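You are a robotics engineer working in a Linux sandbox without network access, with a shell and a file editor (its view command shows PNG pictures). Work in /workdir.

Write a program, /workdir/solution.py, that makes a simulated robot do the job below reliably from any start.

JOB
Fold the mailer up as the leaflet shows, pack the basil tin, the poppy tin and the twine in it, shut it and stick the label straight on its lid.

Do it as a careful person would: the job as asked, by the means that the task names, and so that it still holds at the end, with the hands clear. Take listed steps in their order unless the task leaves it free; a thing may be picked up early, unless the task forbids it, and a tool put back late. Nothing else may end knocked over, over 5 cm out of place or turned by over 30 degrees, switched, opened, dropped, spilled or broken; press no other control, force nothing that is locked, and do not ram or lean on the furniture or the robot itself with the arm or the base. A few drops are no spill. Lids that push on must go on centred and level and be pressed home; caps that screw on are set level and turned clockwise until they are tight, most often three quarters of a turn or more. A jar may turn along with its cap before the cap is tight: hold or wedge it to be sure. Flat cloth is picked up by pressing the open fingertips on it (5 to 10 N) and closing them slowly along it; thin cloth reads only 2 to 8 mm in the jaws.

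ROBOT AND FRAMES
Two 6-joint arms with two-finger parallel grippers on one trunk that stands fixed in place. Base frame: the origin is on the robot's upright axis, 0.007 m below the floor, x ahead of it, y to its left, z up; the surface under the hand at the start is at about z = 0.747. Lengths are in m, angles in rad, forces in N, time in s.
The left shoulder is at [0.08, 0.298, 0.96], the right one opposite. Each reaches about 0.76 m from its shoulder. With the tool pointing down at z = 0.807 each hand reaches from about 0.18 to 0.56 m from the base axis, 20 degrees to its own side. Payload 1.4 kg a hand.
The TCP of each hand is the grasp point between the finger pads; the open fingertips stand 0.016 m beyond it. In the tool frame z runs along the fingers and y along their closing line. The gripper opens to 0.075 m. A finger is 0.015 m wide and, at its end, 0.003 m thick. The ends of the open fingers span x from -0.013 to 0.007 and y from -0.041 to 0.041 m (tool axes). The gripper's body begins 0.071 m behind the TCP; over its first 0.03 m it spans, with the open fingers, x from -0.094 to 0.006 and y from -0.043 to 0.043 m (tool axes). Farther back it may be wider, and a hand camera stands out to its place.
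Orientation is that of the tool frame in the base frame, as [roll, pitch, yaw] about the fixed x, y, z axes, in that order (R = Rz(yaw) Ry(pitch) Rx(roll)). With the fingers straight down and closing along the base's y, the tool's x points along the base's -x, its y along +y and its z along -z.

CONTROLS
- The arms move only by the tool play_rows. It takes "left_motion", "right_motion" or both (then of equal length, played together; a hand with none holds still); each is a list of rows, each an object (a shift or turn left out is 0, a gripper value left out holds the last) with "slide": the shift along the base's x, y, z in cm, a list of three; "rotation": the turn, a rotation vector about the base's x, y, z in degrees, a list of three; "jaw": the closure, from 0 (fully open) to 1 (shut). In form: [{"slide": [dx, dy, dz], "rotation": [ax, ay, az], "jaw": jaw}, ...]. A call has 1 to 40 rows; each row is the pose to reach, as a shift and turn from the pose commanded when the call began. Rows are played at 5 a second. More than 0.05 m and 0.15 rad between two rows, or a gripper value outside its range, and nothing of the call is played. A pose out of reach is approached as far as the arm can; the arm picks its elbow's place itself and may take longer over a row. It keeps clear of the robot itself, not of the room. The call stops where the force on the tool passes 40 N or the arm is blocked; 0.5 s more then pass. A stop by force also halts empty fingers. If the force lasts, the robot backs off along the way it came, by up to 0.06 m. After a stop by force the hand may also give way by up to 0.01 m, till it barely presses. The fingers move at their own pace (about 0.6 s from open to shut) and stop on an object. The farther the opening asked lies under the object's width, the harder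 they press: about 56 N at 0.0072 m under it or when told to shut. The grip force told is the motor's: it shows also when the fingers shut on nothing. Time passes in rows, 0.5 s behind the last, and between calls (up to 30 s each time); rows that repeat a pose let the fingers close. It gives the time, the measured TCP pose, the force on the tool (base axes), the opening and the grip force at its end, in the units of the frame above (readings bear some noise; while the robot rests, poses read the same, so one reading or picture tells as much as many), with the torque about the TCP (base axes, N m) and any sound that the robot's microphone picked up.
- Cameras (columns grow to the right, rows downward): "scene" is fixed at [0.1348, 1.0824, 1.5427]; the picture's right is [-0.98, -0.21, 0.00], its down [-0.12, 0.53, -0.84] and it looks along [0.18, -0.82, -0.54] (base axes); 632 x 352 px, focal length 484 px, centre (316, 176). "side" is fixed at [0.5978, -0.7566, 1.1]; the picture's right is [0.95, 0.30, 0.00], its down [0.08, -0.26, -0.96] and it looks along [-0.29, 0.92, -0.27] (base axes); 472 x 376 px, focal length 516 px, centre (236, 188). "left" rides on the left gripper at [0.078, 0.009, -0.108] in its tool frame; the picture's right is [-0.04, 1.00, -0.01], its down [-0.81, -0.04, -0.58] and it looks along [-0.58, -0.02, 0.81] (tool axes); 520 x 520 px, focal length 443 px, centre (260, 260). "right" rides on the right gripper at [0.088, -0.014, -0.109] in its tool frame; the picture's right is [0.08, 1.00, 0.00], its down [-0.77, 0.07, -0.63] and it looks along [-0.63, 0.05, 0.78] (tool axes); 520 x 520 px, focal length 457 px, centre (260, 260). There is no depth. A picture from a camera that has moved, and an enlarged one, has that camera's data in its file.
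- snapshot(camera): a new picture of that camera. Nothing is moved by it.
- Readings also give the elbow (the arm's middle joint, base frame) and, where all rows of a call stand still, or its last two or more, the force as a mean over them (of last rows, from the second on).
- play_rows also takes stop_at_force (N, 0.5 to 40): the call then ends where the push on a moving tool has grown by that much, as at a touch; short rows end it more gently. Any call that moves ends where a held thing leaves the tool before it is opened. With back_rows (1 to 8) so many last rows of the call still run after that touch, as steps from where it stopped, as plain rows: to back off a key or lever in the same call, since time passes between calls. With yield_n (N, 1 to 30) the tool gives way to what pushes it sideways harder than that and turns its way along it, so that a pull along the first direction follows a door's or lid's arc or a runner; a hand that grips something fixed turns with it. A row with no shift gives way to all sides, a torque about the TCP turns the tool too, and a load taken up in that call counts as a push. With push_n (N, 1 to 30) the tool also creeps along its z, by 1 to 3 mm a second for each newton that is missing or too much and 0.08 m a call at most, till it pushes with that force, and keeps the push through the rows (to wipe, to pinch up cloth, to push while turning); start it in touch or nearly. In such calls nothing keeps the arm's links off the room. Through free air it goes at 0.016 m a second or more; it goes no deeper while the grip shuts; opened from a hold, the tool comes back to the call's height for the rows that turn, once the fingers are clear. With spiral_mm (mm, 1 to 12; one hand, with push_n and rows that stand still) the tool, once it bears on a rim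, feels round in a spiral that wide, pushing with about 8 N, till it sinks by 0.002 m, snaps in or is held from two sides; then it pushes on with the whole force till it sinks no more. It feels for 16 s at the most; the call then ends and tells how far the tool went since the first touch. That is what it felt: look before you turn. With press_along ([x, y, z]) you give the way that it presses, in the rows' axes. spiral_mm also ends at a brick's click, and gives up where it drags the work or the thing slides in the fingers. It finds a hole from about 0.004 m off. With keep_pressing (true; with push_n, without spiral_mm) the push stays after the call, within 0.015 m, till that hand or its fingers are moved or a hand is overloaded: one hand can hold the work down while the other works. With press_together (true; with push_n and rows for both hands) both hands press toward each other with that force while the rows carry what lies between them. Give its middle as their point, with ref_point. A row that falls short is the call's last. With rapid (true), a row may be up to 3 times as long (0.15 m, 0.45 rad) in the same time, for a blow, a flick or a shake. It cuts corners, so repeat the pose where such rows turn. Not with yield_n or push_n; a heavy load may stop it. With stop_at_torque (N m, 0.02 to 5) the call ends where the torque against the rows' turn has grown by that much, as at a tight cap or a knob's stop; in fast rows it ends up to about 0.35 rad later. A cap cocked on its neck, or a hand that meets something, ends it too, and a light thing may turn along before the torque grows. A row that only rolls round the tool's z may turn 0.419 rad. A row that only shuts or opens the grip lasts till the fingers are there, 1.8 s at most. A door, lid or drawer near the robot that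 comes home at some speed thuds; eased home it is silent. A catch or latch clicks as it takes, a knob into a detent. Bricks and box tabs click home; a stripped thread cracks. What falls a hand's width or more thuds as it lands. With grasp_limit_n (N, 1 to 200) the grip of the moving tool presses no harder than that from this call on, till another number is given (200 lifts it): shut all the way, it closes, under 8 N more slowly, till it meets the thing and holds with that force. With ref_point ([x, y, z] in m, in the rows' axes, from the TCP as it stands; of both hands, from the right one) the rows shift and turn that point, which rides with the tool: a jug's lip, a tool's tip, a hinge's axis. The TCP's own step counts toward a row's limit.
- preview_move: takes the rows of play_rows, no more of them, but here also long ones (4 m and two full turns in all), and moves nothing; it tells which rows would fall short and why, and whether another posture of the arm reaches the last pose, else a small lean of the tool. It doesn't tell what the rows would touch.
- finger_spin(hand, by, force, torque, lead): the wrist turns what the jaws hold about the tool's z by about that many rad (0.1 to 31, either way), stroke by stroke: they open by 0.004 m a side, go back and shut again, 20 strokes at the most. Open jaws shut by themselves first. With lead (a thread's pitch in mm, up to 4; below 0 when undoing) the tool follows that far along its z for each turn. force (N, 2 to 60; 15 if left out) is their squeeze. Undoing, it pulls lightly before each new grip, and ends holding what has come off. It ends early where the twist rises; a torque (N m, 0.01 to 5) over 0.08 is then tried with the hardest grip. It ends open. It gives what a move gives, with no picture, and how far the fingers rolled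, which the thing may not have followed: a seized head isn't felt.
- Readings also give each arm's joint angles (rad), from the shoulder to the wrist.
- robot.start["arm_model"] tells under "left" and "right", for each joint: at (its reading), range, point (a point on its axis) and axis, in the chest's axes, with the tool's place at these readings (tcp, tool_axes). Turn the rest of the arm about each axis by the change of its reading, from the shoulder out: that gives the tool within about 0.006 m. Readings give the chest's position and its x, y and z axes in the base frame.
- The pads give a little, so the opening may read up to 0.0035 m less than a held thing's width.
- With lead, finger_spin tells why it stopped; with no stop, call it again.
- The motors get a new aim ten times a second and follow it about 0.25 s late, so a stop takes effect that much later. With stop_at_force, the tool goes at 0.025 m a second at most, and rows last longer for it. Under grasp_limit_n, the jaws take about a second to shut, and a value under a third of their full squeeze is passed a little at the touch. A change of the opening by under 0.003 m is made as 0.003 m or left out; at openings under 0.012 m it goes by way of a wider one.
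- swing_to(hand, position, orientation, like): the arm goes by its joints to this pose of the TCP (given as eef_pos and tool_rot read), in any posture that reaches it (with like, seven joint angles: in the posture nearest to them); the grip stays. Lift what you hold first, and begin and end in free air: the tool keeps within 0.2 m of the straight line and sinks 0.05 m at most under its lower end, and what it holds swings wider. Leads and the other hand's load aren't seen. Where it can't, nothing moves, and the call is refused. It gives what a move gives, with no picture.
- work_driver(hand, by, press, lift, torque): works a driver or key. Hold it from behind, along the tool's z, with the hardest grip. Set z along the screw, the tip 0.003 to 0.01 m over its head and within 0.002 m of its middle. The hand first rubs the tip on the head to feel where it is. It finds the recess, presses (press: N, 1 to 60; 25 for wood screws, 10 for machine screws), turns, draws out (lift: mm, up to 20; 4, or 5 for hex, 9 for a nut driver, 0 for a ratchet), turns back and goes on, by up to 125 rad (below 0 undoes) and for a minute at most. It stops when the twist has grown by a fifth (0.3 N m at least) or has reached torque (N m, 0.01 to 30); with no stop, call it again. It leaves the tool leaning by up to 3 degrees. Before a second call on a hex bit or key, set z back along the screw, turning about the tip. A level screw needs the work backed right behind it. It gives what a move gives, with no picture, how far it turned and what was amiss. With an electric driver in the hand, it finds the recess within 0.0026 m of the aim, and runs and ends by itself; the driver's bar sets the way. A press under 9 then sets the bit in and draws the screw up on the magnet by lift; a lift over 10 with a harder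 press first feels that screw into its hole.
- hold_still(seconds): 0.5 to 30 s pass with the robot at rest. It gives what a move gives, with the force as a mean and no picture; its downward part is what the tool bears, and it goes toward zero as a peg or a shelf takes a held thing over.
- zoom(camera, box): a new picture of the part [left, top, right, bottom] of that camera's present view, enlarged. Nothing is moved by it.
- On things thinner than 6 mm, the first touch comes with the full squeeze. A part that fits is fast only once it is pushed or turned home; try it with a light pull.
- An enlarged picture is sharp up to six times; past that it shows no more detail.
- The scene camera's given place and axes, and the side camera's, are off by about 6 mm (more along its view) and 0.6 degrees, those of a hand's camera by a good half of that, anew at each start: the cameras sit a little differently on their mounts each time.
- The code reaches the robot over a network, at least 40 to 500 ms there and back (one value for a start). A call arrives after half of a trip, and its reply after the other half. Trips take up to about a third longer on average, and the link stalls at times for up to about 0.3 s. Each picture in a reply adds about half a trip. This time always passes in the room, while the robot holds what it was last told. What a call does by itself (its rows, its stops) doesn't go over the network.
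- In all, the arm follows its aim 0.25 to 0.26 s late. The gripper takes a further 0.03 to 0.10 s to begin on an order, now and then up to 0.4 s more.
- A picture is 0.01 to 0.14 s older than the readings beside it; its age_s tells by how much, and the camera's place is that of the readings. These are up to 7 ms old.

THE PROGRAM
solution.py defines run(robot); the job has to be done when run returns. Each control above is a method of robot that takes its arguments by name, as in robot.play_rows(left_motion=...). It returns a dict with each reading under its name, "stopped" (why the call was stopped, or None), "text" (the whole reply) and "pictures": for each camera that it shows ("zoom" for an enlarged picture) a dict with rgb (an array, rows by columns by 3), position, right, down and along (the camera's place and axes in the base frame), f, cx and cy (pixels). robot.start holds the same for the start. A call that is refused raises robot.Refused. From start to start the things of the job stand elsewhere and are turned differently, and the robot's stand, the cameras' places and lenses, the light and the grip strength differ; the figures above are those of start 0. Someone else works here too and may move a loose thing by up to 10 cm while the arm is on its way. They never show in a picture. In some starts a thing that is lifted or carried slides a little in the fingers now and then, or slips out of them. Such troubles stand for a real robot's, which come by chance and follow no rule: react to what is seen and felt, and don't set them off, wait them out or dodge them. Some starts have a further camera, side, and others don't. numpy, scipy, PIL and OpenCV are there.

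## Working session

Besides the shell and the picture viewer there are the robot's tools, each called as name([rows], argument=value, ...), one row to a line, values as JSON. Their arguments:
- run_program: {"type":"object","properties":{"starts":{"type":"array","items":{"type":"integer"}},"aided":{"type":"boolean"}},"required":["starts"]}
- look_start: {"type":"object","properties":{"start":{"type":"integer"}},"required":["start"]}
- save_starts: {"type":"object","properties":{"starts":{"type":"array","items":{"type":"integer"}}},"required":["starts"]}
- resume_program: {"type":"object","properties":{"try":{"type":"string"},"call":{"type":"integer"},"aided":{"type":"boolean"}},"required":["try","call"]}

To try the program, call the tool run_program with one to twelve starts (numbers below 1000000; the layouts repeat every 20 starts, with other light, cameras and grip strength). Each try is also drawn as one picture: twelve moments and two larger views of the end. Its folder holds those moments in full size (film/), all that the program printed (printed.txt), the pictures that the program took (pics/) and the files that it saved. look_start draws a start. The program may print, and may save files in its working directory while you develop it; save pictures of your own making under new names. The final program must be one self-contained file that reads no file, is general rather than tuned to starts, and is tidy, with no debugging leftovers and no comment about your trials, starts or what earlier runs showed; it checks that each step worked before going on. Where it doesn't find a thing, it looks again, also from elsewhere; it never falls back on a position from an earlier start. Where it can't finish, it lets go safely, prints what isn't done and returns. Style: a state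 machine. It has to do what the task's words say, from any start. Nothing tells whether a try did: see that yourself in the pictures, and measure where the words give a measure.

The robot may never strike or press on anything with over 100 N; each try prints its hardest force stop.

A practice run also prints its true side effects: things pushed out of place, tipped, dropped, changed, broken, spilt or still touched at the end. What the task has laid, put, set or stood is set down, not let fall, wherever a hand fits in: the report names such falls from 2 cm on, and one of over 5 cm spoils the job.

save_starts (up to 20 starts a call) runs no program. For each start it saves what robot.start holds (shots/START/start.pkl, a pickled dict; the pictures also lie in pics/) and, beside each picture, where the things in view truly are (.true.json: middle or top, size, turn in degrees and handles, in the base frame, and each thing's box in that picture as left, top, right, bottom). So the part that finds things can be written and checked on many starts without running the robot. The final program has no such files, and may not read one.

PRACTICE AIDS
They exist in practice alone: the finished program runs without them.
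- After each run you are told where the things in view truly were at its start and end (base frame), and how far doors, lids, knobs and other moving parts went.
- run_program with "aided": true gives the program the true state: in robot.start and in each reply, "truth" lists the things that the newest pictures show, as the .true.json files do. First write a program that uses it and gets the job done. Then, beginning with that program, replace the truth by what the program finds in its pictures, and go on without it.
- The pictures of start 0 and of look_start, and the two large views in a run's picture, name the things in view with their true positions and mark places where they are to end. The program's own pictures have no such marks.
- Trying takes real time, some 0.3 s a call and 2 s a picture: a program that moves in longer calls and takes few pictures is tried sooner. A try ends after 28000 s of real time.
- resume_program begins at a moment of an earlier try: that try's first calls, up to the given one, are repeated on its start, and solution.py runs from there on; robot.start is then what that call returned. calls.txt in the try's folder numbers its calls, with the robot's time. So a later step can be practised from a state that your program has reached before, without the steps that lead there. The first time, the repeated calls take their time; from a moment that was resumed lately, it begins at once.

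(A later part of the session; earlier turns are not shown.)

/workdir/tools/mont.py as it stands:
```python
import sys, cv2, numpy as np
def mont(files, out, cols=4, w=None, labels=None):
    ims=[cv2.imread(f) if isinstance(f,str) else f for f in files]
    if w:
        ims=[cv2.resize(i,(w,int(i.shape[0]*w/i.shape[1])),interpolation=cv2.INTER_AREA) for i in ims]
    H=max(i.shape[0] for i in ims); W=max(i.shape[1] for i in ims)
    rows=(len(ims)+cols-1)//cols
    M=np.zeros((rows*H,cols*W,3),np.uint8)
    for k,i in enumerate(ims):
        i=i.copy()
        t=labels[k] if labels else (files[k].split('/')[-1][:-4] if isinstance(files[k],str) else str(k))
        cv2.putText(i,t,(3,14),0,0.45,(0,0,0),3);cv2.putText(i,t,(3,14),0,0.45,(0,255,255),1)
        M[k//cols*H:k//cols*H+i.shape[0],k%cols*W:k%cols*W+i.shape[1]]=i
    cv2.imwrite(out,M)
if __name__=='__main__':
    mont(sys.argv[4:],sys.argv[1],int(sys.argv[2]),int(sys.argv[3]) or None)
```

```bash
cd /workdir; cat src/h_pack.py src/f_job.py
```

```text
# ---------------------------------------------------- packing and labelling

# Where each thing goes in the mailer; how far the fingers lean there to pass between the front wall and the lid;
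# and how far short of its place it is lowered, to be slid between the others.
BERTHS = {"basil tin": (vec(11, -46, 0), 43, 0), "poppy tin": (vec(11, 46, 0), 43, 0), "twine": (vec(-11, 0, 0), 31, 7)}
LABEL_PLACE = pose((0, -17, 54.8))


class Packing(Folding):
    def grip(self, foot, tilt, heading, lift=0.0):
        """Fingertip pose for a drum that stands on this point."""
        turn = rot(Z, heading)
        return pose(foot + turn @ (tilt / 7, 0, 5 + tilt / 18 + lift), turn @ pointing(*lean(tilt, 0, -X)))

    def best_grip(self, name, foot, tilts):
        """The easiest grip of a thing at this point: its ease, tilt and heading."""
        arm, room, options = self.left, self.gauge(self.left, name), []
        for tilt, heading in product(tilts, range(-135, 136, 15)):
            waypoints = [(self.grip(foot, tilt, heading, lift), OPEN) for lift in (0, 40)]
            ease = min(15, self.ease(arm, waypoints, room))
            if ease > -20:
                points, radii = arm.balls(arm.joints_for(waypoints[0][0]), OPEN)
                ahead = (points[:, 0] + radii - 0.3 * (points[:, 2] - self.table)).max()
                ease = min(ease, max(600, foot[0] + 45) - ahead)
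            options.append((ease - abs(heading) / 30, ease, tilt, heading))
        return max(options, key=lambda option: option[0])[1:]

    def foot(self, name):
        return vec(*self.goods[name].top[:2], self.table)

    def find_again(self, name):
        """Looks at a thing from near by, and further afield if it has gone."""
        for turned in 0, 45, -45:
            if name not in self.goods:
                self.find_goods([name])
            picture = self.view(self.left, self.goods[name].top, 230, turned)
            del self.goods[name]
            self.goods.update(self.goods_in(picture))
            if name in self.goods:
                return
        raise Trouble(f"the {name} is not to be seen")

    def reach_for(self, name, tilt, heading):
        """Brings the open fingers over a thing, and gives its foot as it shows from there."""
        arm, foot = self.left, self.foot(name)
        self.travel(arm, (self.grip(foot, tilt, heading, 40), OPEN))
        seen, across = self.goods_in(self.look(arm)).get(name), rot(Z, heading) @ Y
        if seen and np.hypot(*(seen.top - foot)[:2]) < 22:
            return foot + across * (across @ (seen.top - foot))
        self.find_again(name)
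        if np.linalg.norm(self.foot(name) - foot) > 10:
            raise Trouble(f"the {name} has moved")
        self.travel(arm, (self.grip(self.foot(name), tilt, heading, 40), OPEN))
        return self.foot(name)

    def pick_up(self, name, tilt, heading):
        arm, foot, radius = self.left, self.reach_for(name, tilt, heading), self.goods[name].radius
        self.move({arm: [self.grip(foot, tilt, heading, 18)]})
        self.settle(arm, tolerance=2)
        self.move({arm: [self.grip(foot, tilt, heading)]}, 40)
        if arm.short()[2] > -9:
            self.settle(arm, tolerance=2, tries=2)
        if np.linalg.norm(arm.short()) < 8:
            self.move({arm: [0.0] * 4}, grasp_limit_n=20)
        self.trace(f'{name} tilt {tilt} heading {heading} gap {arm.gap:.1f} of {2 * radius:.1f} short {arm.short().round()}')
        self.glance('gripped')
        if not -9 < arm.gap - 2 * radius < 5:
            self.move({arm: [OPEN, OPEN, self.grip(foot, tilt, heading, 40)]})
            raise Trouble(f"the fingers missed the {name}")
        del self.goods[name]
        around = [foot + rot(Z, degrees) @ (radius - 10, 0, 10) for degrees in range(0, 360, 60)]
        arm.carrying, arm.taken_at = [(*point, 10) for point in apply(inv(arm.goal), around)], arm.goal
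        self.move({arm: [self.grip(foot, tilt, heading, 35)]})

    def set_down(self, name, foot, tilt, heading, height, short=0):
        arm, entry = self.left, foot - short * rot(Z, heading) @ X
        self.travel(arm, (self.grip(entry, tilt, heading, height), 0.0), 120)
        self.settle(arm, tolerance=2)
        width, arm.carrying = arm.gap, []
        if width < 25:
            raise Trouble(f"the {name} slipped out of the fingers")
        self.move({arm: [self.grip(entry, tilt, heading, 8)]}, 50)
        self.settle(arm, tolerance=2, tries=1)
        self.move({arm: [self.grip(foot, tilt, heading, 5), self.grip(foot, tilt, heading), -1.5 * Z]}, 30)
        self.trace(f'{name} down, short {arm.short().round()}')
        self.glance('down')
        self.goods[name] = Good(foot + 20 * Z, width / 2 + 1)
        self.move({arm: [0 * Z] + [width + 7] * 3}, grasp_limit_n=200)
        self.move({arm: [self.grip(foot, tilt, heading, height)]})

    def park(self, name, zones):
        """Moves a thing to a free place outside the zones, where it is easy to take again."""
        self.find_again(name)
        ease, tilt, heading = self.best_grip(name, self.foot(name), (20, 35, 45, 5, -18))
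        others = [good for other, good in self.goods.items() if other != name]
        places = [vec(x, y, self.table) for x, y in product(range(350, 561, 35), range(250, 581, 30))]
        places.sort(key=lambda place: place[1] + 0.3 * abs(place[0] - 470))
        for spare, place in product((35, 25), places):
            if zone_distance(zones, place) < spare or any(good.distance(place[None]) < 1.8 * spare for good in others):
                continue
            there, later = (self.best_grip(name, place, [t]) for t in (tilt, BERTHS[name][1]))
            if min(ease, there[0], later[0]) > 0:
                self.pick_up(name, tilt, heading)
                return self.set_down(name, place, *there[1:], 35)
        raise Trouble(f"the {name} can't be moved aside")

    def packed(self, name, in_berth=False):
        """Whether a thing lies in the mailer, or even in its berth, where it leaves room for the flap and the rest."""
        if name not in self.goods:
            return False
        x, y, _ = apply(inv(self.mailer), self.goods[name].top)
        return abs(x) < 45 and abs(y) < 88 and not (in_berth and (x < -23 or abs(y - BERTHS[name][0][1]) > 15))

    def shove(self, name):
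        """Slides a thing that lies in the mailer to its berth, with the fingertips on its top."""
        arm, site, berth = self.left, self.site(self.left), BERTHS[name][0]
        x, y, _ = apply(inv(self.mailer), self.goods[name].top)

        def over(x, y, z):
            return site((x, y, z), lean(np.interp(x, (-30, -11, 11, 30), (16, 30, 42, 52)), 0, -X))

        pull, = site.force(*2.5 * unit(berth - (x, y, 0)))
        self.travel(arm, over(x, y, 75))
        self.move({arm: [over(x, y, 32)]})
        self.settle(arm, tolerance=2)
        self.move({arm: [over(x, y, 24), -4 * Z, over(*berth[:2], 24) + (pull - 4 * Z,), 0 * Z,
                         over(*berth[:2], 75)]}, 30)
        self.goods[name].top = apply(self.mailer, berth + 20 * Z)

    def pack(self, name):
        (berth, tilt, short), yaw = BERTHS[name], yaw_of(self.mailer)
        self.travel(self.right, self.rest(self.right))
        self.find_again(name)
        if not self.packed(name):
            ease, _, heading = self.best_grip(name, self.foot(name), [tilt])
            if ease < 2:
                return self.park(name, [apply(self.mailer, LEFT_ROOM)])
            self.pick_up(name, tilt, heading)
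            beside, *across = (self.grip(apply(self.mailer, (berth[0] - 18, y, 0)), tilt, yaw, lift)
                               for y, lift in ((190, 42), (165, 74), (berth[1], 74)))
            self.travel(self.left, (beside, 0.0), 120)
            self.move({self.left: across}, 100)
            self.set_down(name, apply(self.mailer, berth + CARD / 2 * Z), tilt, yaw, 70, short)
        elif not self.packed(name, in_berth=True):
            self.shove(name)
        self.goods.update(self.goods_in(self.view(self.left, self.goods[name].top, 230)))

    def take_label(self):
        """Peels the label off the feeder by its near end. Gives the fingertips' pose in the label's frame."""
        arm, target = self.right, self.mailer @ LABEL_PLACE
        self.travel(self.left, self.site(self.left)((10, 190, 150), lean(0, 30, Y), OPEN))
        self.find_feeder()
        room, label, options = self.gauge(arm, "feeder", "arm"), self.feeder, []
        places = [(label, -70, 30), (label, -31, 1), (label, -15, 70),
                  (target, -15, 75), (target, -60, 25), (target, -27, 22)]
        for camera, swivel in product((-Y, Y), range(-30, 36, 5)):
            R = rot(Y, 32) @ rot(Z, swivel) @ pointing(X, camera)
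            ease = self.ease(arm, [(frame @ pose((x, 0, z), R), 24) for frame, x, z in places], room)
            options.append((min(12, ease) - abs(swivel) / 10, R, swivel, camera))
        _, R, swivel, camera = max(options, key=lambda option: option[0])

        def at(x, z):
            return self.feeder @ pose((x, 0, z), R)

        self.travel(arm, (at(-70, 40), OPEN))
        nearer = self.label_in(self.look(arm), label)
        if nearer is None:
            self.find_feeder()
            self.travel(arm, (at(-70, 40), OPEN))
        else:
            self.feeder = nearer
        self.move({arm: [(at(-70, 15), 40.0), (at(-52, 1), 24.0)]})
        self.settle(arm)
        self.move({arm: [at(-31, 1)]}, 40)
        self.settle(arm)
        self.move({arm: [12.0, (at(-31, 3), 6.0), (at(-31, 5), 0.0), 0.0, 0.0]}, grasp_limit_n=40)
        self.trace(f'label swivel {swivel} {camera[1]} gap {arm.gap:.1f}')
        self.move({arm: [at(x, z) for x, z in ((-30, 8), (-27, 20), (-20, 35), (-15, 55), (-15, 80))]}, 20)
        hanging = inv(pose(R=R)) @ pose(R=rot(Y, 38)) @ pose(31 * X)
        arm.carrying = [(*apply(hanging, (x, y, 0)), 12) for x, y in product((-11, 31), (-18, 18))]
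        arm.taken_at = at(-31, 8)
        return pose(R=R), hanging

    def label_near(self, picture, expected):
        fits = (fit_label(picture, self.arms, expected @ hinge(-31 * X, Z, askew), vec(8, 10, 3, 0.04, 0.08, 0.2))
                for askew in (0, 15, -15))
        label = next((fit for fit in fits if fit is not None), None)
        self.held(picture, label, expected=expected)
        return label

    def held_label(self, hanging):
        """The label as it hangs from the fingers, seen from above together with the lid; or None."""
        for turned in 0, 45, -45:
            expected = self.right.tip @ hanging
            picture = self.view(self.left, apply(expected, 20 * X), 240, turned)
            label = self.label_near(picture, expected)
            if label is not None:
                self.measure([picture])
                return label

    def stick_label(self, attempt):
        arm, helper = self.right, self.left
        (grip, hanging), aim = self.take_label(), self.mailer @ LABEL_PLACE

        def at(x, z):
            return aim @ pose((x, 0, z)) @ grip

        self.travel(arm, (at(-15, 75), 0.0), 120)
        for _ in range(3):
            self.settle(arm)
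            label = self.held_label(hanging)
            if label is None:
                raise Trouble("the label is not in the fingers")
            edge = pose(apply(label, 42.5 * X), rot(Z, np.degrees(np.arctan2(-label[0, 1], label[1, 1]))))
            wanted = self.mailer @ LABEL_PLACE @ pose(42.5 * X)
            edge[2, 3] = wanted[2, 3]
            aim = wanted @ inv(edge) @ pose(-arm.short() * (1, 1, 0)) @ aim
            self.trace('label off %s %.1f' % ((inv(wanted) @ edge)[:2, 3], yaw_of(inv(wanted) @ edge)))
            self.move({arm: [at(-15, 72)]})
            if np.all(apart(edge, wanted) < vec(6, 0.05)):
                break
        site = Site(self.mailer @ LABEL_PLACE, helper)
        self.travel(helper, site((15, 110, 90), SIDEWAYS, 30))
        for x, z in (-18, 55), (-19, 41), (-26, 26), (-31, 10):
            self.move({arm: [at(x, z)]}, 25)
            self.settle(arm, tries=2)
        arm.carrying = []
        self.move({helper: [site((18, 70, 60), SIDEWAYS, 30), site((20, 0, 15), SIDEWAYS, 30)]}, 150)
        self.move({helper: [site((20, 0, 3), SIDEWAYS, 30), -10 * Z]}, 30)
        self.move({arm: [8.0, 8.0]})
        self.move({arm: [at(-38, 10), at(-47, 12), at(-64, 25)]}, 20)
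        self.release(helper)
        self.labelled = True

    def rub_label(self, attempt):
        """Presses the label down all over, where it is seen to lie."""
        arm, upright, wanted = self.left, lean(0, 12, Y), self.mailer @ LABEL_PLACE
        self.travel(self.right, self.rest(self.right))
        label = self.label_near(self.view(arm, wanted[:3, 3], 240, 45 * attempt), wanted)
        if label is None:
            raise Trouble("the label is not on the lid")
        site = Site(pose((*label[:2, 3], wanted[2, 3]), rot(Z, yaw_of(label))), arm)
        self.travel(arm, site((0, -16, 20), upright))
        for x, y in product((0, -30, 30), (-16, 16)):
            above, on = (site((x, y, z), upright) for z in (12, 3))
            self.move({arm: [above, on, -10 * Z, 0 * Z, above]}, 80)
        self.rubbed = True
        distance, angle = apart(site.frame, wanted)
        print(f"The label lies {distance:.0f} mm and {np.degrees(angle):.0f} degrees from its place.")


# ---------------------------------------------------------- finding things

# Views of the blank: fingertip place, lean ahead and inward, camera bearing, gap.
CALIBRATION_VIEWS = [((30, 80, 170), 10, 0, 0, OPEN), ((40, 90, 130), 0, 0, 0, 0), ((30, 130, 80), 0, 45, 70, 0),
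                     ((60, 130, 70), 10, 35, -40, OPEN), ((0, 120, 70), 0, 0, -60, 0), ((-40, 110, 60), 0, 0, 90, 0),
                     ((-40, 40, 70), 25, 20, 40, 0), ((130, 100, 80), 35, 10, 20, 0), ((150, 90, 90), 0, 15, 120, 0),
                     ((40, 110, 80), -25, 35, 120, 0)]
GOODS = "basil tin", "poppy tin", "twine"
# Points of the table whose views together cover what the left and the right hand can reach.
GOODS_SEARCH = [(480, 280), (320, 300), (640, 330), (470, 480), (600, 120), (230, 300), (400, 40), (280, 480),
                (620, 520), (260, 130), (230, 390), (230, 210), (700, 180), (400, 400), (600, -20)]
FEEDER_SEARCH = [(480, -290), (400, -420), (640, -420), (640, -180), (340, -200)]
# How the sides and the lid stand where they have not stayed shut.
SPRUNG_OPEN = [{side + " outer": 52, side + " top": 30, side + " inner": 74} for side in ("left", "right")]
SPRUNG_OPEN.append({"lid": 48, "flap": 60})


class Seeing(Workplace):
    def clear_view(self):
        """Takes the hands to where they hide least of the table from the scene camera."""
        table = np.array(list(product(range(220, 620, 30), range(-260, 320, 30), [742])))

        def waiting(arm):
            places = [hinge(arm.chain.base, Z, arm.sign * degrees) @ self.rest(arm)[0] for degrees in (0, 45, -70)]
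            return min(places, key=lambda T: self.scene_view.hidden(table, arm.balls(arm.joints_for(T), OPEN)).sum())

        self.move({arm: [self.rest(arm), waiting(arm)] for arm in self.arms}, 200)

    def find_mailer(self):
        self.clear_view()
        self.mailer, score = find_blank(self.overview(), 742.0)
        picture = self.overview(apply(self.mailer, 1.15 * BLANK_RIM[0]))
        picture.card_green = self.card_green["scene"] = card_green_at(picture, self.mailer)
        sight = sight_blank(picture, inv(self.mailer) @ picture.pose, 30, 0.03)
        if not sight or sight[3] < 0.3:
            self.mailer = None
            raise Trouble("the mailer is not to be seen")
        (points, pixels, normals), share = sight[2:]

        def level(v):
            return self.mailer @ pose(v[:3], rotvec(v[3] * Z))

        def misfit(v):
            return np.sum((picture.project(apply(level(v), points), picture.told @ nudge(v[4:])) - pixels) * normals, 1)

        spread = np.r_[50, 50, 15, 0.2, [4] * 3, [0.007] * 3]
        v, _ = gauss_newton(misfit, np.zeros(10), spread, 3, 100)
        v, _ = gauss_newton(misfit, v, spread, 3)
        self.mailer, self.scene_error = level(v), nudge(v[4:])
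        self.trace(f'scene {score:.2f} {share:.2f} {len(points)}')

    def calibrate(self, arm, views):
        """Learns the errors of an arm's readings from pictures of the flat blank."""
        out = []
        for point, ahead, inward, side, gap in views:
            waypoint = self.site(arm)(point, lean(ahead, inward, bearing(side)), gap)
            if self.ease(arm, [waypoint], self.gauge(arm)) < 8:
                out += ['-']
                continue
            picture = self.look_from(arm, waypoint)
            if not arm.sights:
                picture.card_green = self.card_green[arm.side] = card_green_at(picture, self.mailer)
            if len(arm.fingers) < 4:
                arm.fingers.append(finger_edges(picture, arm.mount @ nudge(arm.errors[arm.MOUNT]), arm.gap))
            sight = sight_blank(picture, inv(self.mailer) @ picture.pose)
            if sight and sight[3] > 0.5:
                points, pixels, normals = sight[2]
                arm.add_sight((apply(self.mailer, points), pixels, normals), self.mailer @ sight[0])
                arm.calibrate()
            out += ['%.1f' % apart(self.mailer @ sight[0] @ inv(arm.mount @ nudge(arm.errors[arm.MOUNT])), arm.tip)[0] if sight and sight[3] > 0.5 else 'x']
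        self.trace(arm.side[0] + ' cal ' + ' '.join(out))

    def find_things(self, attempt):
        self.find_mailer()
        self.travel(self.left, self.rest(self.left))
        self.calibrate(self.right, CALIBRATION_VIEWS[:2])
        self.find_feeder()
        self.calibrate(self.right, CALIBRATION_VIEWS[2:8])
        self.travel(self.right, self.rest(self.right))
        self.calibrate(self.left, CALIBRATION_VIEWS[:8])
        self.find_goods()

    def outlook(self, arm):
        return self.site(arm)((-60, 160, 190), lean(17, 4, Y), OPEN)

    def unsettled(self):
        """The folds that were worked on since they were last measured, and so may have come out any way."""
        return [name for name in PANELS if self.folds[name] != self.measured[name]]

    def measure(self, pictures, loose=()):
        """Fits the mailer's place and folds to the pictures, and gives the share of its edges that were found."""
        self.utmost.update({name: max(self.utmost[name], self.folds[name]) for name in self.unsettled()})
        ranges = {name: np.arange(-48 if "front ear" in name else 0, self.utmost[name] + 12, 4)
                  for name in loose if name not in ("floor", *self.fixed)}
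        guesses = [self.folds] + [self.measured] * (self.measured != self.folds)
        guesses += [{**self.folds, **sprung} for sprung in SPRUNG_OPEN if set(sprung) <= set(loose)]
        guesses = [{**guess, "floor": tipped} for guess in guesses
                   for tipped in [0] + [guess["back"] - 4] * bool(15 < guess["back"] < 42)]
        views = [CardView(picture, self.arms) for picture in pictures]
        mailer, folds, share = fit_shape(views, self.mailer, guesses, ranges, self.fixed)
        self.fitted(pictures, mailer, folds, share, loose)
        if share > 0.4:
            self.mailer, self.measured = mailer, dict(folds)
            self.folds.update(folds)
        return share

    def survey(self):
        """Measures the mailer, if need be more than once; hands that hold nothing go where they see it well."""
        share, loose = 1, self.unsettled()
        for _ in range(4):
            expected, doubting = self.mailer, share < 0.55
            for arm in sorted(self.arms, key=lambda arm: -self.ease(arm, [self.outlook(arm)], self.gauge(arm))):
                if not arm.push.any() and not arm.carrying:
                    self.travel(arm, self.outlook(arm))
            pictures = [self.look(arm) for arm in self.arms]
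            if doubting:
                around = card_points(self.mailer, self.folds)[:, None] + np.outer((-100, 100), X + Y)
                pictures.append(self.overview(around))
            share = self.measure(pictures, PANELS if doubting else loose)
            if share > (0.4 if doubting else 0.55) and apart(expected, self.mailer)[0] < 25:
                return
        raise Trouble("the mailer can't be made out")

    def label_in(self, picture, guess=None):
        """The pose of the label on its feeder, or None."""
        if guess is None:
            guess = find_label(TopView(picture, self.arms, self.table + 75, 3.0))
        label = None if guess is None else fit_label(picture, self.arms, guess, vec(12, 12, 4, 0.02, 0.02, 0.1))
        return None if label is None else pose(label[:3, 3], rot(Z, yaw_of(label)))

    def goods_in(self, picture):
        view = TopView(picture, self.arms, self.table + 20, 1.0)
        return {name: Good(*drum) for name, drum in {**find_tins(view), **find_twine(view)}.items()}

    def find_feeder(self):
        """Looks for the label where it was last seen, then all over the right of the table."""
        places = [] if self.feeder is None else [(self.feeder[:3, 3], 240)]
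        places += [(vec(x, y, self.table + 75), 360) for x, y in FEEDER_SEARCH]
        for place, distance in places:
            label = self.label_in(self.view(self.right, place, distance))
            if label is not None:
                self.feeder = label
                return
        raise Trouble("the label is not to be seen")

    def find_goods(self, names=GOODS):
        """Looks into the mailer if it is folded up, then all over the left of the table."""
        places = [(apply(self.mailer, (-5, y, 20)), 240) for y in (-45, 45) if self.fixed]
        places += [(vec(x, y, self.table), 420 if x > 250 else 280) for x, y in GOODS_SEARCH]
        for place, distance in places:
            self.goods.update(self.goods_in(self.view(self.left, place, distance)))
            if all(name in self.goods for name in names):
                return
        raise Trouble("not to be seen: " + ", ".join(name for name in names if name not in self.goods))
```

```bash
cd /workdir; cat src/b_model.py; cat exp/dev.py; cat tools/ed.py; cat show; ls runs | tail -30
```

```text
# ------------------------------------------------------- the mailer's shape
# Mailer frame: origin in the middle of the floor panel, x toward the lid, y to the left; mm.

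CARD = 3.0


def mirrored(half):
    return half + [(x, -y) for x, y in half[::-1] if y]


def mailer_panels():
    """Each panel's parent, a point and the axis of its crease, and its outline in the flat blank."""
    panels = {
        "floor": (None, 54 * X, Y, mirrored([(-54, 103.3), (54, 103.3)])),
        "front": ("floor", -54 * X, Y, mirrored([(-97.7, 0), (-99.2, 5.5), (-103.2, 9.5), (-108.7, 11),
                                                  (-108.7, 101.6), (-54, 101.6)])),
        "back": ("floor", 54 * X, -Y, mirrored([(54, 101.6), (109.5, 101.6)])),
        "lid": ("back", 108.8 * X, -Y, mirrored([(109.5, 93.6), (214.5, 93.6)])),
        "flap": ("lid", 213 * X, -Y, mirrored([(214.5, 88.4), (241.5, 88.4), (249.9, 86.7), (257.1, 82),
                                               (261.8, 74.8), (263.5, 66.4)])),
    }
    ear = [(57.3, 101.6), (57.3, 146.3), (62.3, 151.3), (90.8, 151.3), (105.2, 126.5), (106.8, 101.6)]
    wing = [(111.8, 93.6), (113.2, 100), (117.5, 108.5), (124, 116.5), (133, 124), (144, 131.8), (156.3, 139.3),
            (191.7, 139.3), (207.8, 93.6)]
    for side, s in (("left", 1), ("right", -1)):
        for name, parent, crease, outline in (
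                ("front ear", "front", 100, [(-x, y) for x, y in ear]),
                ("back ear", "back", 100, ear),
                ("outer", "floor", 103.3, [(-55.5, 103.3), (-55.5, 159.8), (55.5, 159.8), (55.5, 103.3)]),
                ("top", side + " outer", 158.3, [(-51.5, 159.8), (-51.5, 165.1), (51.5, 165.1), (51.5, 159.8)]),
                ("inner", side + " top", 165.1, [(-51.5, 165.1), (-48.8, 219.3), (48.8, 219.3), (51.5, 165.1)]),
                ("wing", "lid", 92.3, wing)):
            panels[f"{side} {name}"] = (parent, s * crease * Y, s * X, [(x, s * y) for x, y in outline])
    return panels


PANELS = mailer_panels()


def panel_poses(folds):
    """Pose of each panel in the mailer frame, from the fold angles in degrees; the floor's is its tipping back."""
    poses = {}
    for name, (parent, point, axis, _) in PANELS.items():
        poses[name] = poses.get(parent, np.eye(4)) @ hinge(point, axis, folds.get(name, 0))
    return poses


def within(outline, points):
    """Which of the points lie inside the polygon."""
    x, y = points[..., 0], points[..., 1]
    inside = np.zeros(x.shape, bool)
    for (x0, y0), (x1, y1) in zip(outline, np.roll(outline, -1, 0)):
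        if y0 != y1:
            inside ^= ((y0 > y) != (y1 > y)) & (x < x0 + (y - y0) * (x1 - x0) / (y1 - y0))
    return inside


def on_blank(points):
    return np.any([within(panel[3], points) for panel in PANELS.values()], axis=0)


def rim(outline, step):
    """Points along a polygon, with their outward normals."""
    points, normals = [], []
    corners = np.c_[np.array(outline, float), np.zeros(len(outline))]
    for a, b in zip(corners, np.roll(corners, -1, 0)):
        count = max(1, round(np.linalg.norm(b - a) / step))
        normal = unit(np.cross(b - a, Z))
        if within(outline, (a + b) / 2 + 0.1 * normal):
            normal = -normal
        points += [a + (b - a) * (k + 0.5) / count for k in range(count)]
        normals += [normal] * count
    return np.array(points), np.array(normals)


def panel_rims(step):
    """Points along the panels' rims, their outward normals, their panels' numbers and where the card is cut."""
    parts = []
    for number, panel in enumerate(PANELS.values()):
        points, normals = rim(panel[3], step)
        joined = on_blank(points + 0.5 * normals) | on_blank(points + 3 * normals)
        parts.append((points, normals, np.full(len(points), number), ~joined))
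    return [np.concatenate(column) for column in zip(*parts)]


def surface(outline, step):
    """Points that cover a polygon."""
    low, high = np.min(outline, 0), np.max(outline, 0)
    grid = np.array([(x, y, 0) for x, y in product(*map(np.arange, low + step / 2, high, (step, step)))])
    return np.vstack([grid[within(outline, grid)], rim(outline, step)[0]])


SURFACES = {name: surface(panel[3], 6) for name, panel in PANELS.items()}


def card_points(mailer, folds):
    return np.vstack([apply(mailer @ T, SURFACES[name]) for name, T in panel_poses(folds).items()])



import pickle, os, time, sys, zlib, copy, traceback
np.set_printoptions(precision=1,suppress=True,linewidth=200)
FINE=1.5; STATE=None; GLANCE='^$'; VIEW=['scene',(0,0,70),400]; STOP=None; AID=('measure','spot_goods','spot_label','check_label'); LOG=[]; steps=None; DRY=False
def say(*a):
    with open('trace.txt','a') as f: print(*a,file=f)
class Spy:
    """development wrapper: counts calls, keeps truth"""
    def __init__(s,robot): s.r=robot; s.start=robot.start; s.Refused=robot.Refused; s.n=0; s.seen={}; s.t=0
    @property
    def truth(s): return list(s.seen.values())
    def __getattr__(s,name):
        def f(**k):
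            r=getattr(s.r,name)(**k); s.n+=1; s.t=r.get('time',s.t)
            if s.n>2200: say('TOO MANY CALLS'); raise Halt
            if name in('zoom','snapshot'):
                s.seen.update({t['name']:t for t in r.get('truth') or []})
                if 'heard' in r['text']: say('  [%d]'%s.n,r['text'])
            else:
                s.seen={}; s.grip={h:r.get(h+'_grip_force',0) for h in('left','right')}
                extra=[l for l in r['text'].split('\n') if not l.startswith(('time','stops so','left_','right_','chest','left joints','right joints'))]
                big=[(h[0],np.round(r[h+'_ft_force'])) for h in('left','right') if np.linalg.norm(r.get(h+'_ft_force',0))>33]
                if big: say('  [%d] force'%s.n,*big[0])
                extra=[l.replace('; the commanded pose is now the measured one','').replace('out of reach, approached as far as the arm can: ','') for l in extra]
                if extra: say('  [%d]'%s.n,extra)
            return r
        return f
def save(job,tag):
    r=job.robot
    pickle.dump(({k:v for k,v in job.__dict__.items() if k not in('robot','mishaps','attempts')},r.n),open(f'state_{r.n}_{tag}.pkl','wb'))
def restore(robot,path):
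    d,n=pickle.load(open(path,'rb')); job=Job.__new__(Job); job.__dict__.update(d); job.robot=robot; job.mishaps=Trouble,robot.Refused; robot.n=n; job.attempts=Counter(); return job
for _c in (Arm,Chain,Picture,Good):
    _c.__module__='__main__'; setattr(sys.modules['__main__'],_c.__name__,_c)
def peek(job,cam,P,w):
    if cam not in job.robot.start['pictures'] and not STATE: cam='scene'
    if not hasattr(job,'_pk'): job._pk={}
    if cam in('left','right'):
        a=getattr(job,cam); p=job._pk[cam]=job._pk.get(cam) or job.look(a); p.pose=a.tip@a.mount@nudge(a.errors[a.MOUNT])
    if cam not in job._pk: job._pk[cam]=Picture(job.robot.snapshot(camera=cam)['pictures'][cam])
    p=job._pk[cam]; P=apply(job.mailer,P); u=p.project(P); h=w*p.f/np.linalg.norm(P-p.pose[:3,3])/2
    job.robot.zoom(camera=cam,box=[int(v) for v in (*np.clip(u-h,0,p.size-10),*np.clip(u+h,10,p.size))])
TN={'front wall':'front','back wall':'back','lid':'lid','tuck flap':'flap'}
for _s in('left','right'): TN.update({_s+' front ear':_s+' front ear',_s+' back ear':_s+' back ear',_s+' outer wall':_s+' outer',_s+' wall top':_s+' top',_s+' inner wall':_s+' inner',_s+' lid wing':_s+' wing'})
CEN={'floor':(0,0,0),'front':(-81.3,0,0),'back':(81.7,0,0),'lid':(161.5,0,0)}
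for _n,_s in(('left',1),('right',-1)):
    for _k,_v in{'front ear':(-80.2,123.5),'back ear':(80.1,123.5),'inner':(0,192.2),'outer':(0,131),'top':(0,161.9),'wing':(162.2,112.1)}.items(): CEN[f'{_n} {_k}']=(_v[0],_s*_v[1],0)
def true_state(T):
    folds={TN[t['name'][7:]]:t['now'] for t in T if t['name'][7:] in TN}; C={TN[t['name'][7:]]:t['centre'] for t in T if t['name'][7:] in TN}
    m=[t for t in T if t['name']=='mailer']
    for t in T if m else []:
        n=TN.get(t['name'][7:],''); wall=n.split()[1] if n.endswith('ear') else None
        if wall and wall not in folds and not m[0]['tilt']:
            a=rot(Z,-m[0]['yaw']-90)@t['axis']*(1 if n[0]=='l' else -1); folds[wall]=np.degrees(np.arctan2(a[2]*(1 if wall=='back' else -1),a[0]))
    if not m: return None,folds
    C['floor']=m[0]['centre']; P=panel_poses(folds)
    def known(n): return n=='floor' or (n in folds and known(PANELS[n][0]))
    N=[n for n in C if known(n) and n in CEN]
    A=np.array([apply(P[n],CEN[n]) for n in N]); B=1000*np.array([C[n] for n in N]); yaw=np.radians(m[0]['yaw']+90)
    if len(N)>2:
        a=(A-A.mean(0))[:,:2]@[1,1j]; b=(B-B.mean(0))[:,:2]@[1,1j]; yaw=np.clip(np.angle((b*a.conj()).sum()),yaw-.009,yaw+.009)
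    R=rotvec(yaw*Z); return pose(B.mean(0)-R@A.mean(0),R),folds

def abbr(k): return ''.join(w[0] for w in k.split()).upper()+('l' if k=='flap' else 'loor' if k=='floor' else '')
def log(job,kind,pictures,**k):
    def light(p): p=copy.copy(p); p.rgb=cv2.imencode('.png',p.rgb)[1]; return p
    def arm(a): a=copy.copy(a); a.sights=a.fingers=[]; return a
    with open('log.pkl','ab') as f: pickle.dump(dict(kind=kind,n=job.robot.n,step=job.step_name,pictures=[light(p) for p in pictures],arms=[arm(a) for a in job.arms],mailer=job.mailer,folds=dict(job.folds),goods=dict(job.goods),feeder=job.feeder,tie=getattr(job,'tie',None),truth=job.robot.truth,**k),f)
def tell(job,tag):
    M,f=true_state(job.robot.truth)
    d=np.eye(4) if M is None else inv(job.mailer)@job.tie@M; shown=job.__dict__.setdefault('shown',{}); ch={k:v for k,v in f.items() if abs(v-shown.get(k,0))>FINE}; shown.update(ch)
    tilt=[t['tilt'] for t in job.robot.truth if t['name']=='mailer']
    say(' ',tag,'[%d]'%job.robot.n,'d',d[:3,3].round().astype(int),'%.1f'%yaw_of(d),'tilt%s'%tilt if tilt!=[0] else '',' '.join(abbr(k)+('=%.0f' if FINE>1 else '=%.1f')%v for k,v in ch.items()))
    return M,f
def trace(job,tag,cond=True):
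    if cond: say('   ',tag)
def glance(job,tag):
    if re.search(GLANCE,job.step_name+' '+tag): peek(job,*VIEW); tell(job,tag)
class Halt(BaseException): pass
def checkpoint(job,step,attempt):
    job.step_name=step.name; save(job,step.name); say(f'{step.name} #{attempt} call {job.robot.n} t {job.robot.t:.0f}'); SEQ.append(step.name)
    if step.name==STOP or attempt>=TRIES.get(step.name,9): raise Halt
SEQ=[]; TRIES={}
DBG=[]
def fitted(job,pictures,m,ff,share,loose):
    log(job,'measure',pictures,measured=dict(job.measured),fixed=set(job.fixed),loose=loose,fit=(m,ff,share)); M,f=true_state(job.robot.truth)
    d=inv(job.mailer)@m; ch=' '.join(abbr(k)+'=%.0f'%v for k,v in ff.items() if abs(v-job.measured[k])>6)
    s='  fit [%d] %.2f moved %.0f %.0f %.1f %s'%(job.robot.n,share,*d[:2,3],yaw_of(d),ch)
    if M is not None:
        d=inv(job.tie@M)@m; s+=' | err %.1f %.1f %.1f '%(*d[:2,3],yaw_of(d))+' '.join(f'{abbr(k)}={ff[k]:.0f}/{v:.0f}' for k,v in f.items() if abs(ff[k]-v)>(3 if k in('front','back') else 6))
    say(s)
_gi,_li=Job.goods_in,Job.label_in
def goods_in(job,p):
    log(job,'goods',[p]); F=_gi(job,p)
    T={t['name']:apply(job.tie,1000*vec(*t['centre'])) for t in job.robot.truth if t['name'] in GOODS}
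    say('  goods [%d]'%job.robot.n,*[n[0]+str(g.top[:2].astype(int))+('err'+str((g.top-T[n])[:2].round().astype(int)) if n in T else '') for n,g in F.items()]); return F
def true_label(job):
    return next((job.tie@pose(1000*np.array(t['centre']),rot(Z,t['yaw']+90)) for t in job.robot.truth if t['name']=='label'),None)
def held(job,p,L,kind='held',**k):
    log(job,kind,[p],**k); T=true_label(job)
    say(' ',kind,'[%d]'%job.robot.n,None if L is None else '%s %.1f'%(L[:3,3].round(),yaw_of(L))+('' if T is None else ' err %s %.1f'%((L-T)[:3,3],yaw_of(L)-yaw_of(T))),'%.2f'%DBG[-1][1])
def label_in(job,p,guess=None):
    L=_li(job,p,guess); held(job,p,L,'label',guess=guess); return L
Job.fitted,Job.goods_in,Job.label_in,Job.held=fitted,goods_in,label_in,held
_print=print
def print(*a,**k):
    _print(*a,**k)
    if not k and a and str(a[0]).startswith(('Trouble','Not done','The ')): say('!!',*a)
def finale(job):
    job.clear_view(); peek(job,'scene',(0,0,40),320); M,f=tell(job,'end'); L=true_label(job)
    if M is not None and L is not None: L=inv(job.tie@M)@L; print('label at',L[:3,3],'%.1f'%yaw_of(L))
_find=Job.find_mailer
def find_mailer(job):
    _find(job); job.z0=job.mailer[2,3]
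    if job.robot.truth: job.tie=job.mailer@inv(true_state(job.robot.truth)[0])
Job.find_mailer,Job.trace,Job.glance,Job.checkpoint=find_mailer,trace,glance,checkpoint
_settle=Job.settle
def settle(job,*arms,**k):
    a=arms[0]; s0=a.short(); _settle(job,*arms,**k)
    if np.linalg.norm(a.short())>4.5: say('    unsettled [%d]'%job.robot.n,s0.round(),a.short().round(),'q',a.q,'lag',(1000*a.lag).round(),'F',a.force.round())
Job.settle=settle
def run(robot):
    global STATE
    if robot.start.get('time',9)<1: STATE=None
    if isinstance(STATE,dict): STATE=STATE[min(STATE,key=lambda t:abs(t-robot.start['time']))]
    job=restore(Spy(robot),STATE) if STATE else Job(Spy(robot))
    try: steps(job) if steps else job.run(Step[job.step_name] if STATE else Step.FIND) or finale(job)
    except Halt: pass
    except Exception: print(traceback.format_exc()[-600:]); say(traceback.format_exc())
    print(' '.join(f'{k}{v if v>1 else ""}' for k,v in Counter(SEQ).items()))
def ed(f,*pairs):
    p='/workdir/'+(f if '/' in f else [x for x in __import__('glob').glob('src/%s_*.py'%f,root_dir='/workdir')][0]); s=open(p).read()
    for a,b in zip(pairs[::2],pairs[1::2]):
        if isinstance(a,tuple):
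            i=s.index(a[0]); j=s.index(a[1],i+1) if a[1] else len(s); s=s[:i]+b+s[j:]
        else:
            assert s.count(a)==1,(s.count(a),a); s=s.replace(a,b)
    open(p,'w').write(s)
#!/bin/bash
# show RUN FROM TO
sed -n "/^$2/,/^$3/p" /workdir/runs/$1/trace.txt | grep -v "held thing\|lid gap 2" | sed 's/ q \[.*//; s/| err [-0-9.]* [-0-9.]* [-0-9.]*/|/; s/ [LR][TI]=[0-9]*\/[0-9]*//g; s/  */ /g' | cut -c1-${4:-150}
084_start207
084_start208
084_start209
084_start210
084_start211
085_start203
085_start205
085_start206
085_start207
085_start210
085_start211
086_start205
087_start205
088_start205
089_start205
090_start205
091_start205
092_start212
092_start213
092_start214
092_start215
092_start216
092_start217
092_start218
092_start219
092_start220
092_start221
092_start222
092_start223
093_start214
```

```bash
cd /workdir; ./show 092_start220 RIGHT_SIDE BASIL | cut -c1-260 | head -40; echo; ./show 092_start217 SHUT HOME | cut -c1-260 | head -50
```

```text
RIGHT_SIDE #0 call 485 t 1192
 unsettled [488] [ 2. -3. -0.] [-1. 1. 5.]
 fit [495] 0.96 moved 4 -1 0.4 | 
 right outer 40:1.2/-9 65:0.2/-4 92:0.2/-2
 right top 60:2.6/-6
 right top 90:2.5/-8
 right inner 35:2.9/-13 70:1.8/-15
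 drawn 8.9 1 [6. 2. 7.]
 fit [515] 0.91 moved 1 -4 0.1 | 
 fit [521] 0.93 moved 2 1 -0.3 | RFE=74/46
RIGHT_SIDE #1 call 521 t 1295
 fit [529] 0.91 moved -4 -0 -0.1 | 
 right outer 40:1.2/9 65:2.8/-10 92:1.2/1
 right top 60:2.6/-5
 right top 90:2.5/-10
 right inner 35:2.9/-14 70:1.8/-18
 drawn 7.8 1 [5. 1. 5.]
 fit [549] 0.91 moved -5 5 0.5 RI=50 | 
 fit [555] 0.92 moved 1 4 0.5 | RFE=73/46
RIGHT_SIDE #2 call 555 t 1382
 fit [563] 0.91 moved 1 -0 0.0 | 
 right travel spare 2 ends 83 -1
 right outer 80:2.6/-19 92:1.6/-9
 right inner 35:2.9/-14 70:1.8/-16
 drawn 8.2 1 [5. 3. 6.]
 fit [579] 0.93 moved 1 0 -0.1 RI=34 | 
 fit [585] 0.94 moved 13 -13 7.9 | RFE=70/46-2
RIGHT_SIDE #3 call 585 t 1458
 fit [595] 0.91 moved 10 -1 0.9 | 
 right outer 40:1.3/-5 65:0.5/1 92:0.7/6
 right top 60:2.6/-9
 right top 90:2.6/-14
 right inner 35:2.9/-16 70:1.8/-18
 drawn 8.2 1 [5. 2. 4.]
 fit [615] 0.92 moved -8 3 0.3 RT=17 RI=43 | 
 fit [621] 0.92 moved 2 7 1.0 | RFE=69/46
RIGHT_SIDE #4 call 621 t 1561
 fit [629] 0.92 moved -3 -0 -0.1 | 
 right travel spare 2 ends 77 -2
 right outer 80:2.6/-19 92:1.6/-12

SHUT #0 call 745 t 1550
 pinched 27.1 of 45.8 [757] d [-4 2 0] -0.5 Fl=66 B=91 LBE=90 L=8 LI=99 LO=90 LT=80 LW=103 LFE=90 RW=92 F=89
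!! Trouble in shutting the lid: the fingers missed the flap
 fit [768] 0.91 moved 0 -10 -0.0 | 
SHUT #1 call 768 t 1606
 pinched 46.0 of 50.5 [779] d [-4 3 0] -0.4 Fl=55 L=-1
!! Trouble in shutting the lid: the fingers missed the flap
 fit [790] 0.93 moved 1 2 0.6 | 
SHUT #2 call 790 t 1662
 pinched 35.0 of 40.4 [801] d [-4 2 0] -0.3 Fl=116 L=11
 lid 70 [5. 3. 4.] 32.8 [809] d [4 3 0] 1.0 Fl=104 L=78
 fit [820] 0.89 moved -5 -3 1.2 L=94 Fl=82 | 
HOME #0 call 820 t 1720
```

```bash
cd /workdir; ./show 092_start217 WING SHUT 200| head -40; ls runs/092_start217/pics | tail -70 | tr '\n' ' '; grep -h "pinched" runs/092_*/trace.txt | cut -c1-120
```

```text
WING #0 call 658 t 1347
 fit [668] 0.91 moved 5 2 -0.1 | 
 right wing 45:3.0/2 90:3.2/6 135:4.7/-15
 wing gap 0.0
!! Trouble in folding the lid's right wing in: the fingers missed the right wing
 fit [686] 0.86 moved -8 9 -0.3 RW=25 | 
WING #1 call 686 t 1420
 fit [696] 0.91 moved -1 3 -0.3 | 
 right wing 45:2.7/-1 90:2.9/-2 135:2.3/0
 wing gap 6.2
 fit [711] 0.93 moved 3 -2 0.5 RW=92 | 
FLAP #0 call 711 t 1477
 fit [719] 0.90 moved 2 -1 -0.1 | 
 left wing 45:3.0/-2 90:2.5/-0 135:2.4/1
 wing gap 5.7
 flap 18:4.9/5 32:5.4/10 48:6.6/-5 65:5.8/-6 85:4.7/-1 105:4.3/-0
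 fit [745] 0.93 moved 4 -11 1.0 Fl=54 LW=104 | 
SHUT #0 call 745 t 1550
716_right.json 716_right.png 726_left.json 726_left.png 727_right.json 727_right.png 744_left.json 744_left.png 745_right.json 745_right.png 755_left.json 755_left.png 756_right.json 756_right.png 770_left.json 770_left.png 771_right.json 771_right.png 778_left.json 778_left.png 779_right.json 779_right.png 805_left.json 805_left.png 806_right.json 806_right.png 817_scene.json 817_scene.png 818_zoom.json 818_zoom.png 828_left.json 828_left.png 829_right.json 829_right.png 840_zoom.json 840_zoom.png 851_left.json 851_left.png 852_right.json 852_right.png 863_zoom.json 863_zoom.png 871_zoom.json 871_zoom.png 881_left.json 881_left.png 882_right.json 882_right.png 898_left.json 898_left.png 899_right.json 899_right.png 903_right.json 903_right.png 906_right.json 906_right.png 921_left.json 921_left.png 941_left.json 941_left.png 942_right.json 942_right.png 947_left.json 947_left.png 958_left.json 958_left.png 959_right.json 959_right.png 965_zoom.json 965_zoom.png   pinched 43.0 of 45.7 [741] d [-3  0  0] 0.1  Fl=116 L=13 B=91 LBE=90 LI=93 LW=103 LO=90 LT=86 RW=92 LFE=90 F=89
  pinched 44.3 of 45.9 [779] d [-3 -1  0] -0.0  Fl=116 L=13 B=91 LBE=90 LI=99 LW=103 LO=90 LT=80 RW=95 LFE=90 F=89
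  pinched 43.2 of 45.9 [663] d [-4  1  0] 0.2  Fl=116 L=12 B=91 LBE=90 LI=98 LW=103 LO=90 LT=81 RW=94 LFE=90 F=89
  pinched 46.5 of 46.1 [645] d [-1  1  0] -0.4  Fl=116 L=22 B=91 LBE=90 LI=96 LW=103 LO=90 LT=84 RW=95 LFE=90 F=89
  pinched 27.1 of 45.8 [757] d [-4  2  0] -0.5  Fl=66 B=91 LBE=90 L=8 LI=99 LO=90 LT=80 LW=103 LFE=90 RW=92 F=89
  pinched 46.0 of 50.5 [779] d [-4  3  0] -0.4  Fl=55 L=-1
  pinched 35.0 of 40.4 [801] d [-4  2  0] -0.3  Fl=116 L=11
  pinched 45.5 of 46.1 [711] d [-1  0  0] -0.0  Fl=116 L=11 B=91 LBE=90 LI=90 LW=103 LO=90 LT=89 RW=93 LFE=90 F=89
  pinched 45.4 of 46.0 [701] d [-2  0  0] 0.1  Fl=116 L=12 B=91 LBE=90 LI=99 LO=90 LW=103 LT=80 RW=95 LFE=90 F=90
  pinched 40.7 of 45.9 [701] d [-3  2  0] 0.2  Fl=116 L=16 B=91 LBE=90 LI=87 LW=103 LO=90 LT=93 RW=82 LFE=90 F=89
  pinched 43.5 of 45.9 [834] d [-4  1  0] 0.2  Fl=116 L=13 B=91 LBE=90 LI=99 LW=103 LO=90 LT=81 RW=92 LFE=90 F=89
```

```bash
cd /workdir; P=runs/092_start217/pics; python3 tools/mont.py v/a.png 3 480 $P/818_zoom.png $P/840_zoom.png $P/863_zoom.png; grep -h "wing gap\|wing 45\|wing 90" runs/092_*/trace.txt runs/085_*/trace.txt | paste - - | cut -c1-120
```

```text
    right wing 45:3.0/1 90:3.2/7 135:5.0/-18	    wing gap 0.0
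    right wing 45:3.0/-1 90:2.8/-2 135:2.4/-1	    wing gap 6.7
    left wing 45:3.0/-1 90:2.6/-1 135:2.3/-0	    wing gap 5.3
    right wing 45:3.0/3 90:3.5/-2 135:3.1/-1	    wing gap 6.2
    left wing 45:3.0/-2 90:2.4/-1 135:2.0/0	    wing gap 6.5
    right wing 45:3.0/2 90:3.3/-0 135:3.2/-0	    wing gap 6.1
    left wing 45:3.0/-1 90:2.7/0 135:2.9/-0	    wing gap 6.5
    right wing 45:3.0/1 90:3.1/-3 135:2.3/2	    wing gap 5.9
    left wing 45:3.0/-0 90:2.8/-0 135:2.6/1	    wing gap 5.9
    right wing 45:3.0/2 90:3.2/6 135:4.7/-15	    wing gap 0.0
    right wing 45:2.7/-1 90:2.9/-2 135:2.3/0	    wing gap 6.2
    left wing 45:3.0/-2 90:2.5/-0 135:2.4/1	    wing gap 5.7
    right wing 45:3.0/5 90:3.8/-6 135:2.2/-2	    wing gap 6.4
    left wing 45:3.0/-2 90:2.5/2 135:3.4/1	    wing gap 6.1
    right wing 45:3.0/3 90:3.5/-3 135:2.8/-2	    wing gap 6.7
    left wing 45:2.8/-4 90:2.0/-0 135:2.0/3	    wing gap 6.3
    right wing 45:3.0/0 90:3.0/-1 135:2.7/-1	    wing gap 6.2
    left wing 45:3.0/-3 90:2.1/-1 135:2.0/3	    wing gap 6.8
    right wing 45:3.0/3 90:3.4/1 135:3.8/-3	    wing gap 5.0
    left wing 45:3.0/-3 90:2.3/-1 135:2.0/2	    wing gap 5.5
  right wing 45 [580] d [-5  2  0] -1.9  RW=26 LW=18 RT=81 RBE=90 RO=90 RI=98 LT=81 RFE=90 B=91	  right wing 90 [582] d 
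    right wing 45:3.0/3 90:3.5/-2 135:2.9/-0	    wing gap 6.1
    left wing 45:3.0/-4 90:2.0/1 135:2.4/-1	    wing gap 6.1
  right wing 45 [580] d [-6  3  0] -1.9  RW=33 LW=14 RT=83 RBE=90 RO=90 RI=96 LT=81 RFE=90 B=90 F=89	  right wing 90 [58
    right wing 45:3.0/2 90:3.4/-2 135:3.0/0	    wing gap 6.1
    left wing 45:3.0/-5 90:2.0/1 135:2.3/1	    wing gap 6.1
  right wing 45 [599] d [-8  5  0] -1.5  RW=27 LW=11 RT=81 RBE=90 RO=90 RI=98 LT=91 RFE=90 B=91	  right wing 90 [601] d 
    right wing 45:3.0/4 90:3.6/-3 135:3.0/-2	    wing gap 6.2
    left wing 45:3.0/-1 90:2.8/-1 135:2.1/1	    wing gap 6.4
  right wing 45 [588] d [-7 -1  0] -1.2  RW=46 LW=17 RT=80 RBE=90 RO=90 RI=99 LT=81 RFE=90 B=91	  right wing 90 [590] d 
    right wing 45:3.0/-1 90:2.8/-2 135:2.2/-0	    wing gap 6.7
    left wing 45:3.0/-4 90:2.0/1 135:2.3/2	    wing gap 5.8
  right wing 45 [631] d [-8  2  0] -1.3  RW=31 L=-2 LW=15 RT=80 RBE=90 RO=90 RI=99 LT=80 RFE=90 B=90 F=89	  right wing 9
    right wing 45:3.0/3 90:3.5/-3 135:2.8/-1	    wing gap 6.1
    left wing 45:3.0/-3 90:2.0/1 135:2.5/2	    wing gap 6.0
  right wing 45 [576] d [-11   5   0] -1.7  RW=25 Fl=-2 LW=18 RT=80 RBE=90 RO=90 RI=99 LT=80 RFE=90 B=91	  right wing 90
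    right wing 45:3.0/2 90:3.3/8 135:5.0/-15	    wing gap 0.0
  right wing 45 [604] d [-2  1  0] -0.4  RW=48 Fl=0	  right wing 90 [606] d [-2  2  0] -0.9  RW=99
    right wing 45:3.0/0 90:3.0/-2 135:2.4/-2	    wing gap 6.3
    left wing 45:3.0/-1 90:2.8/-1 135:2.3/-2	    wing gap 6.1
```

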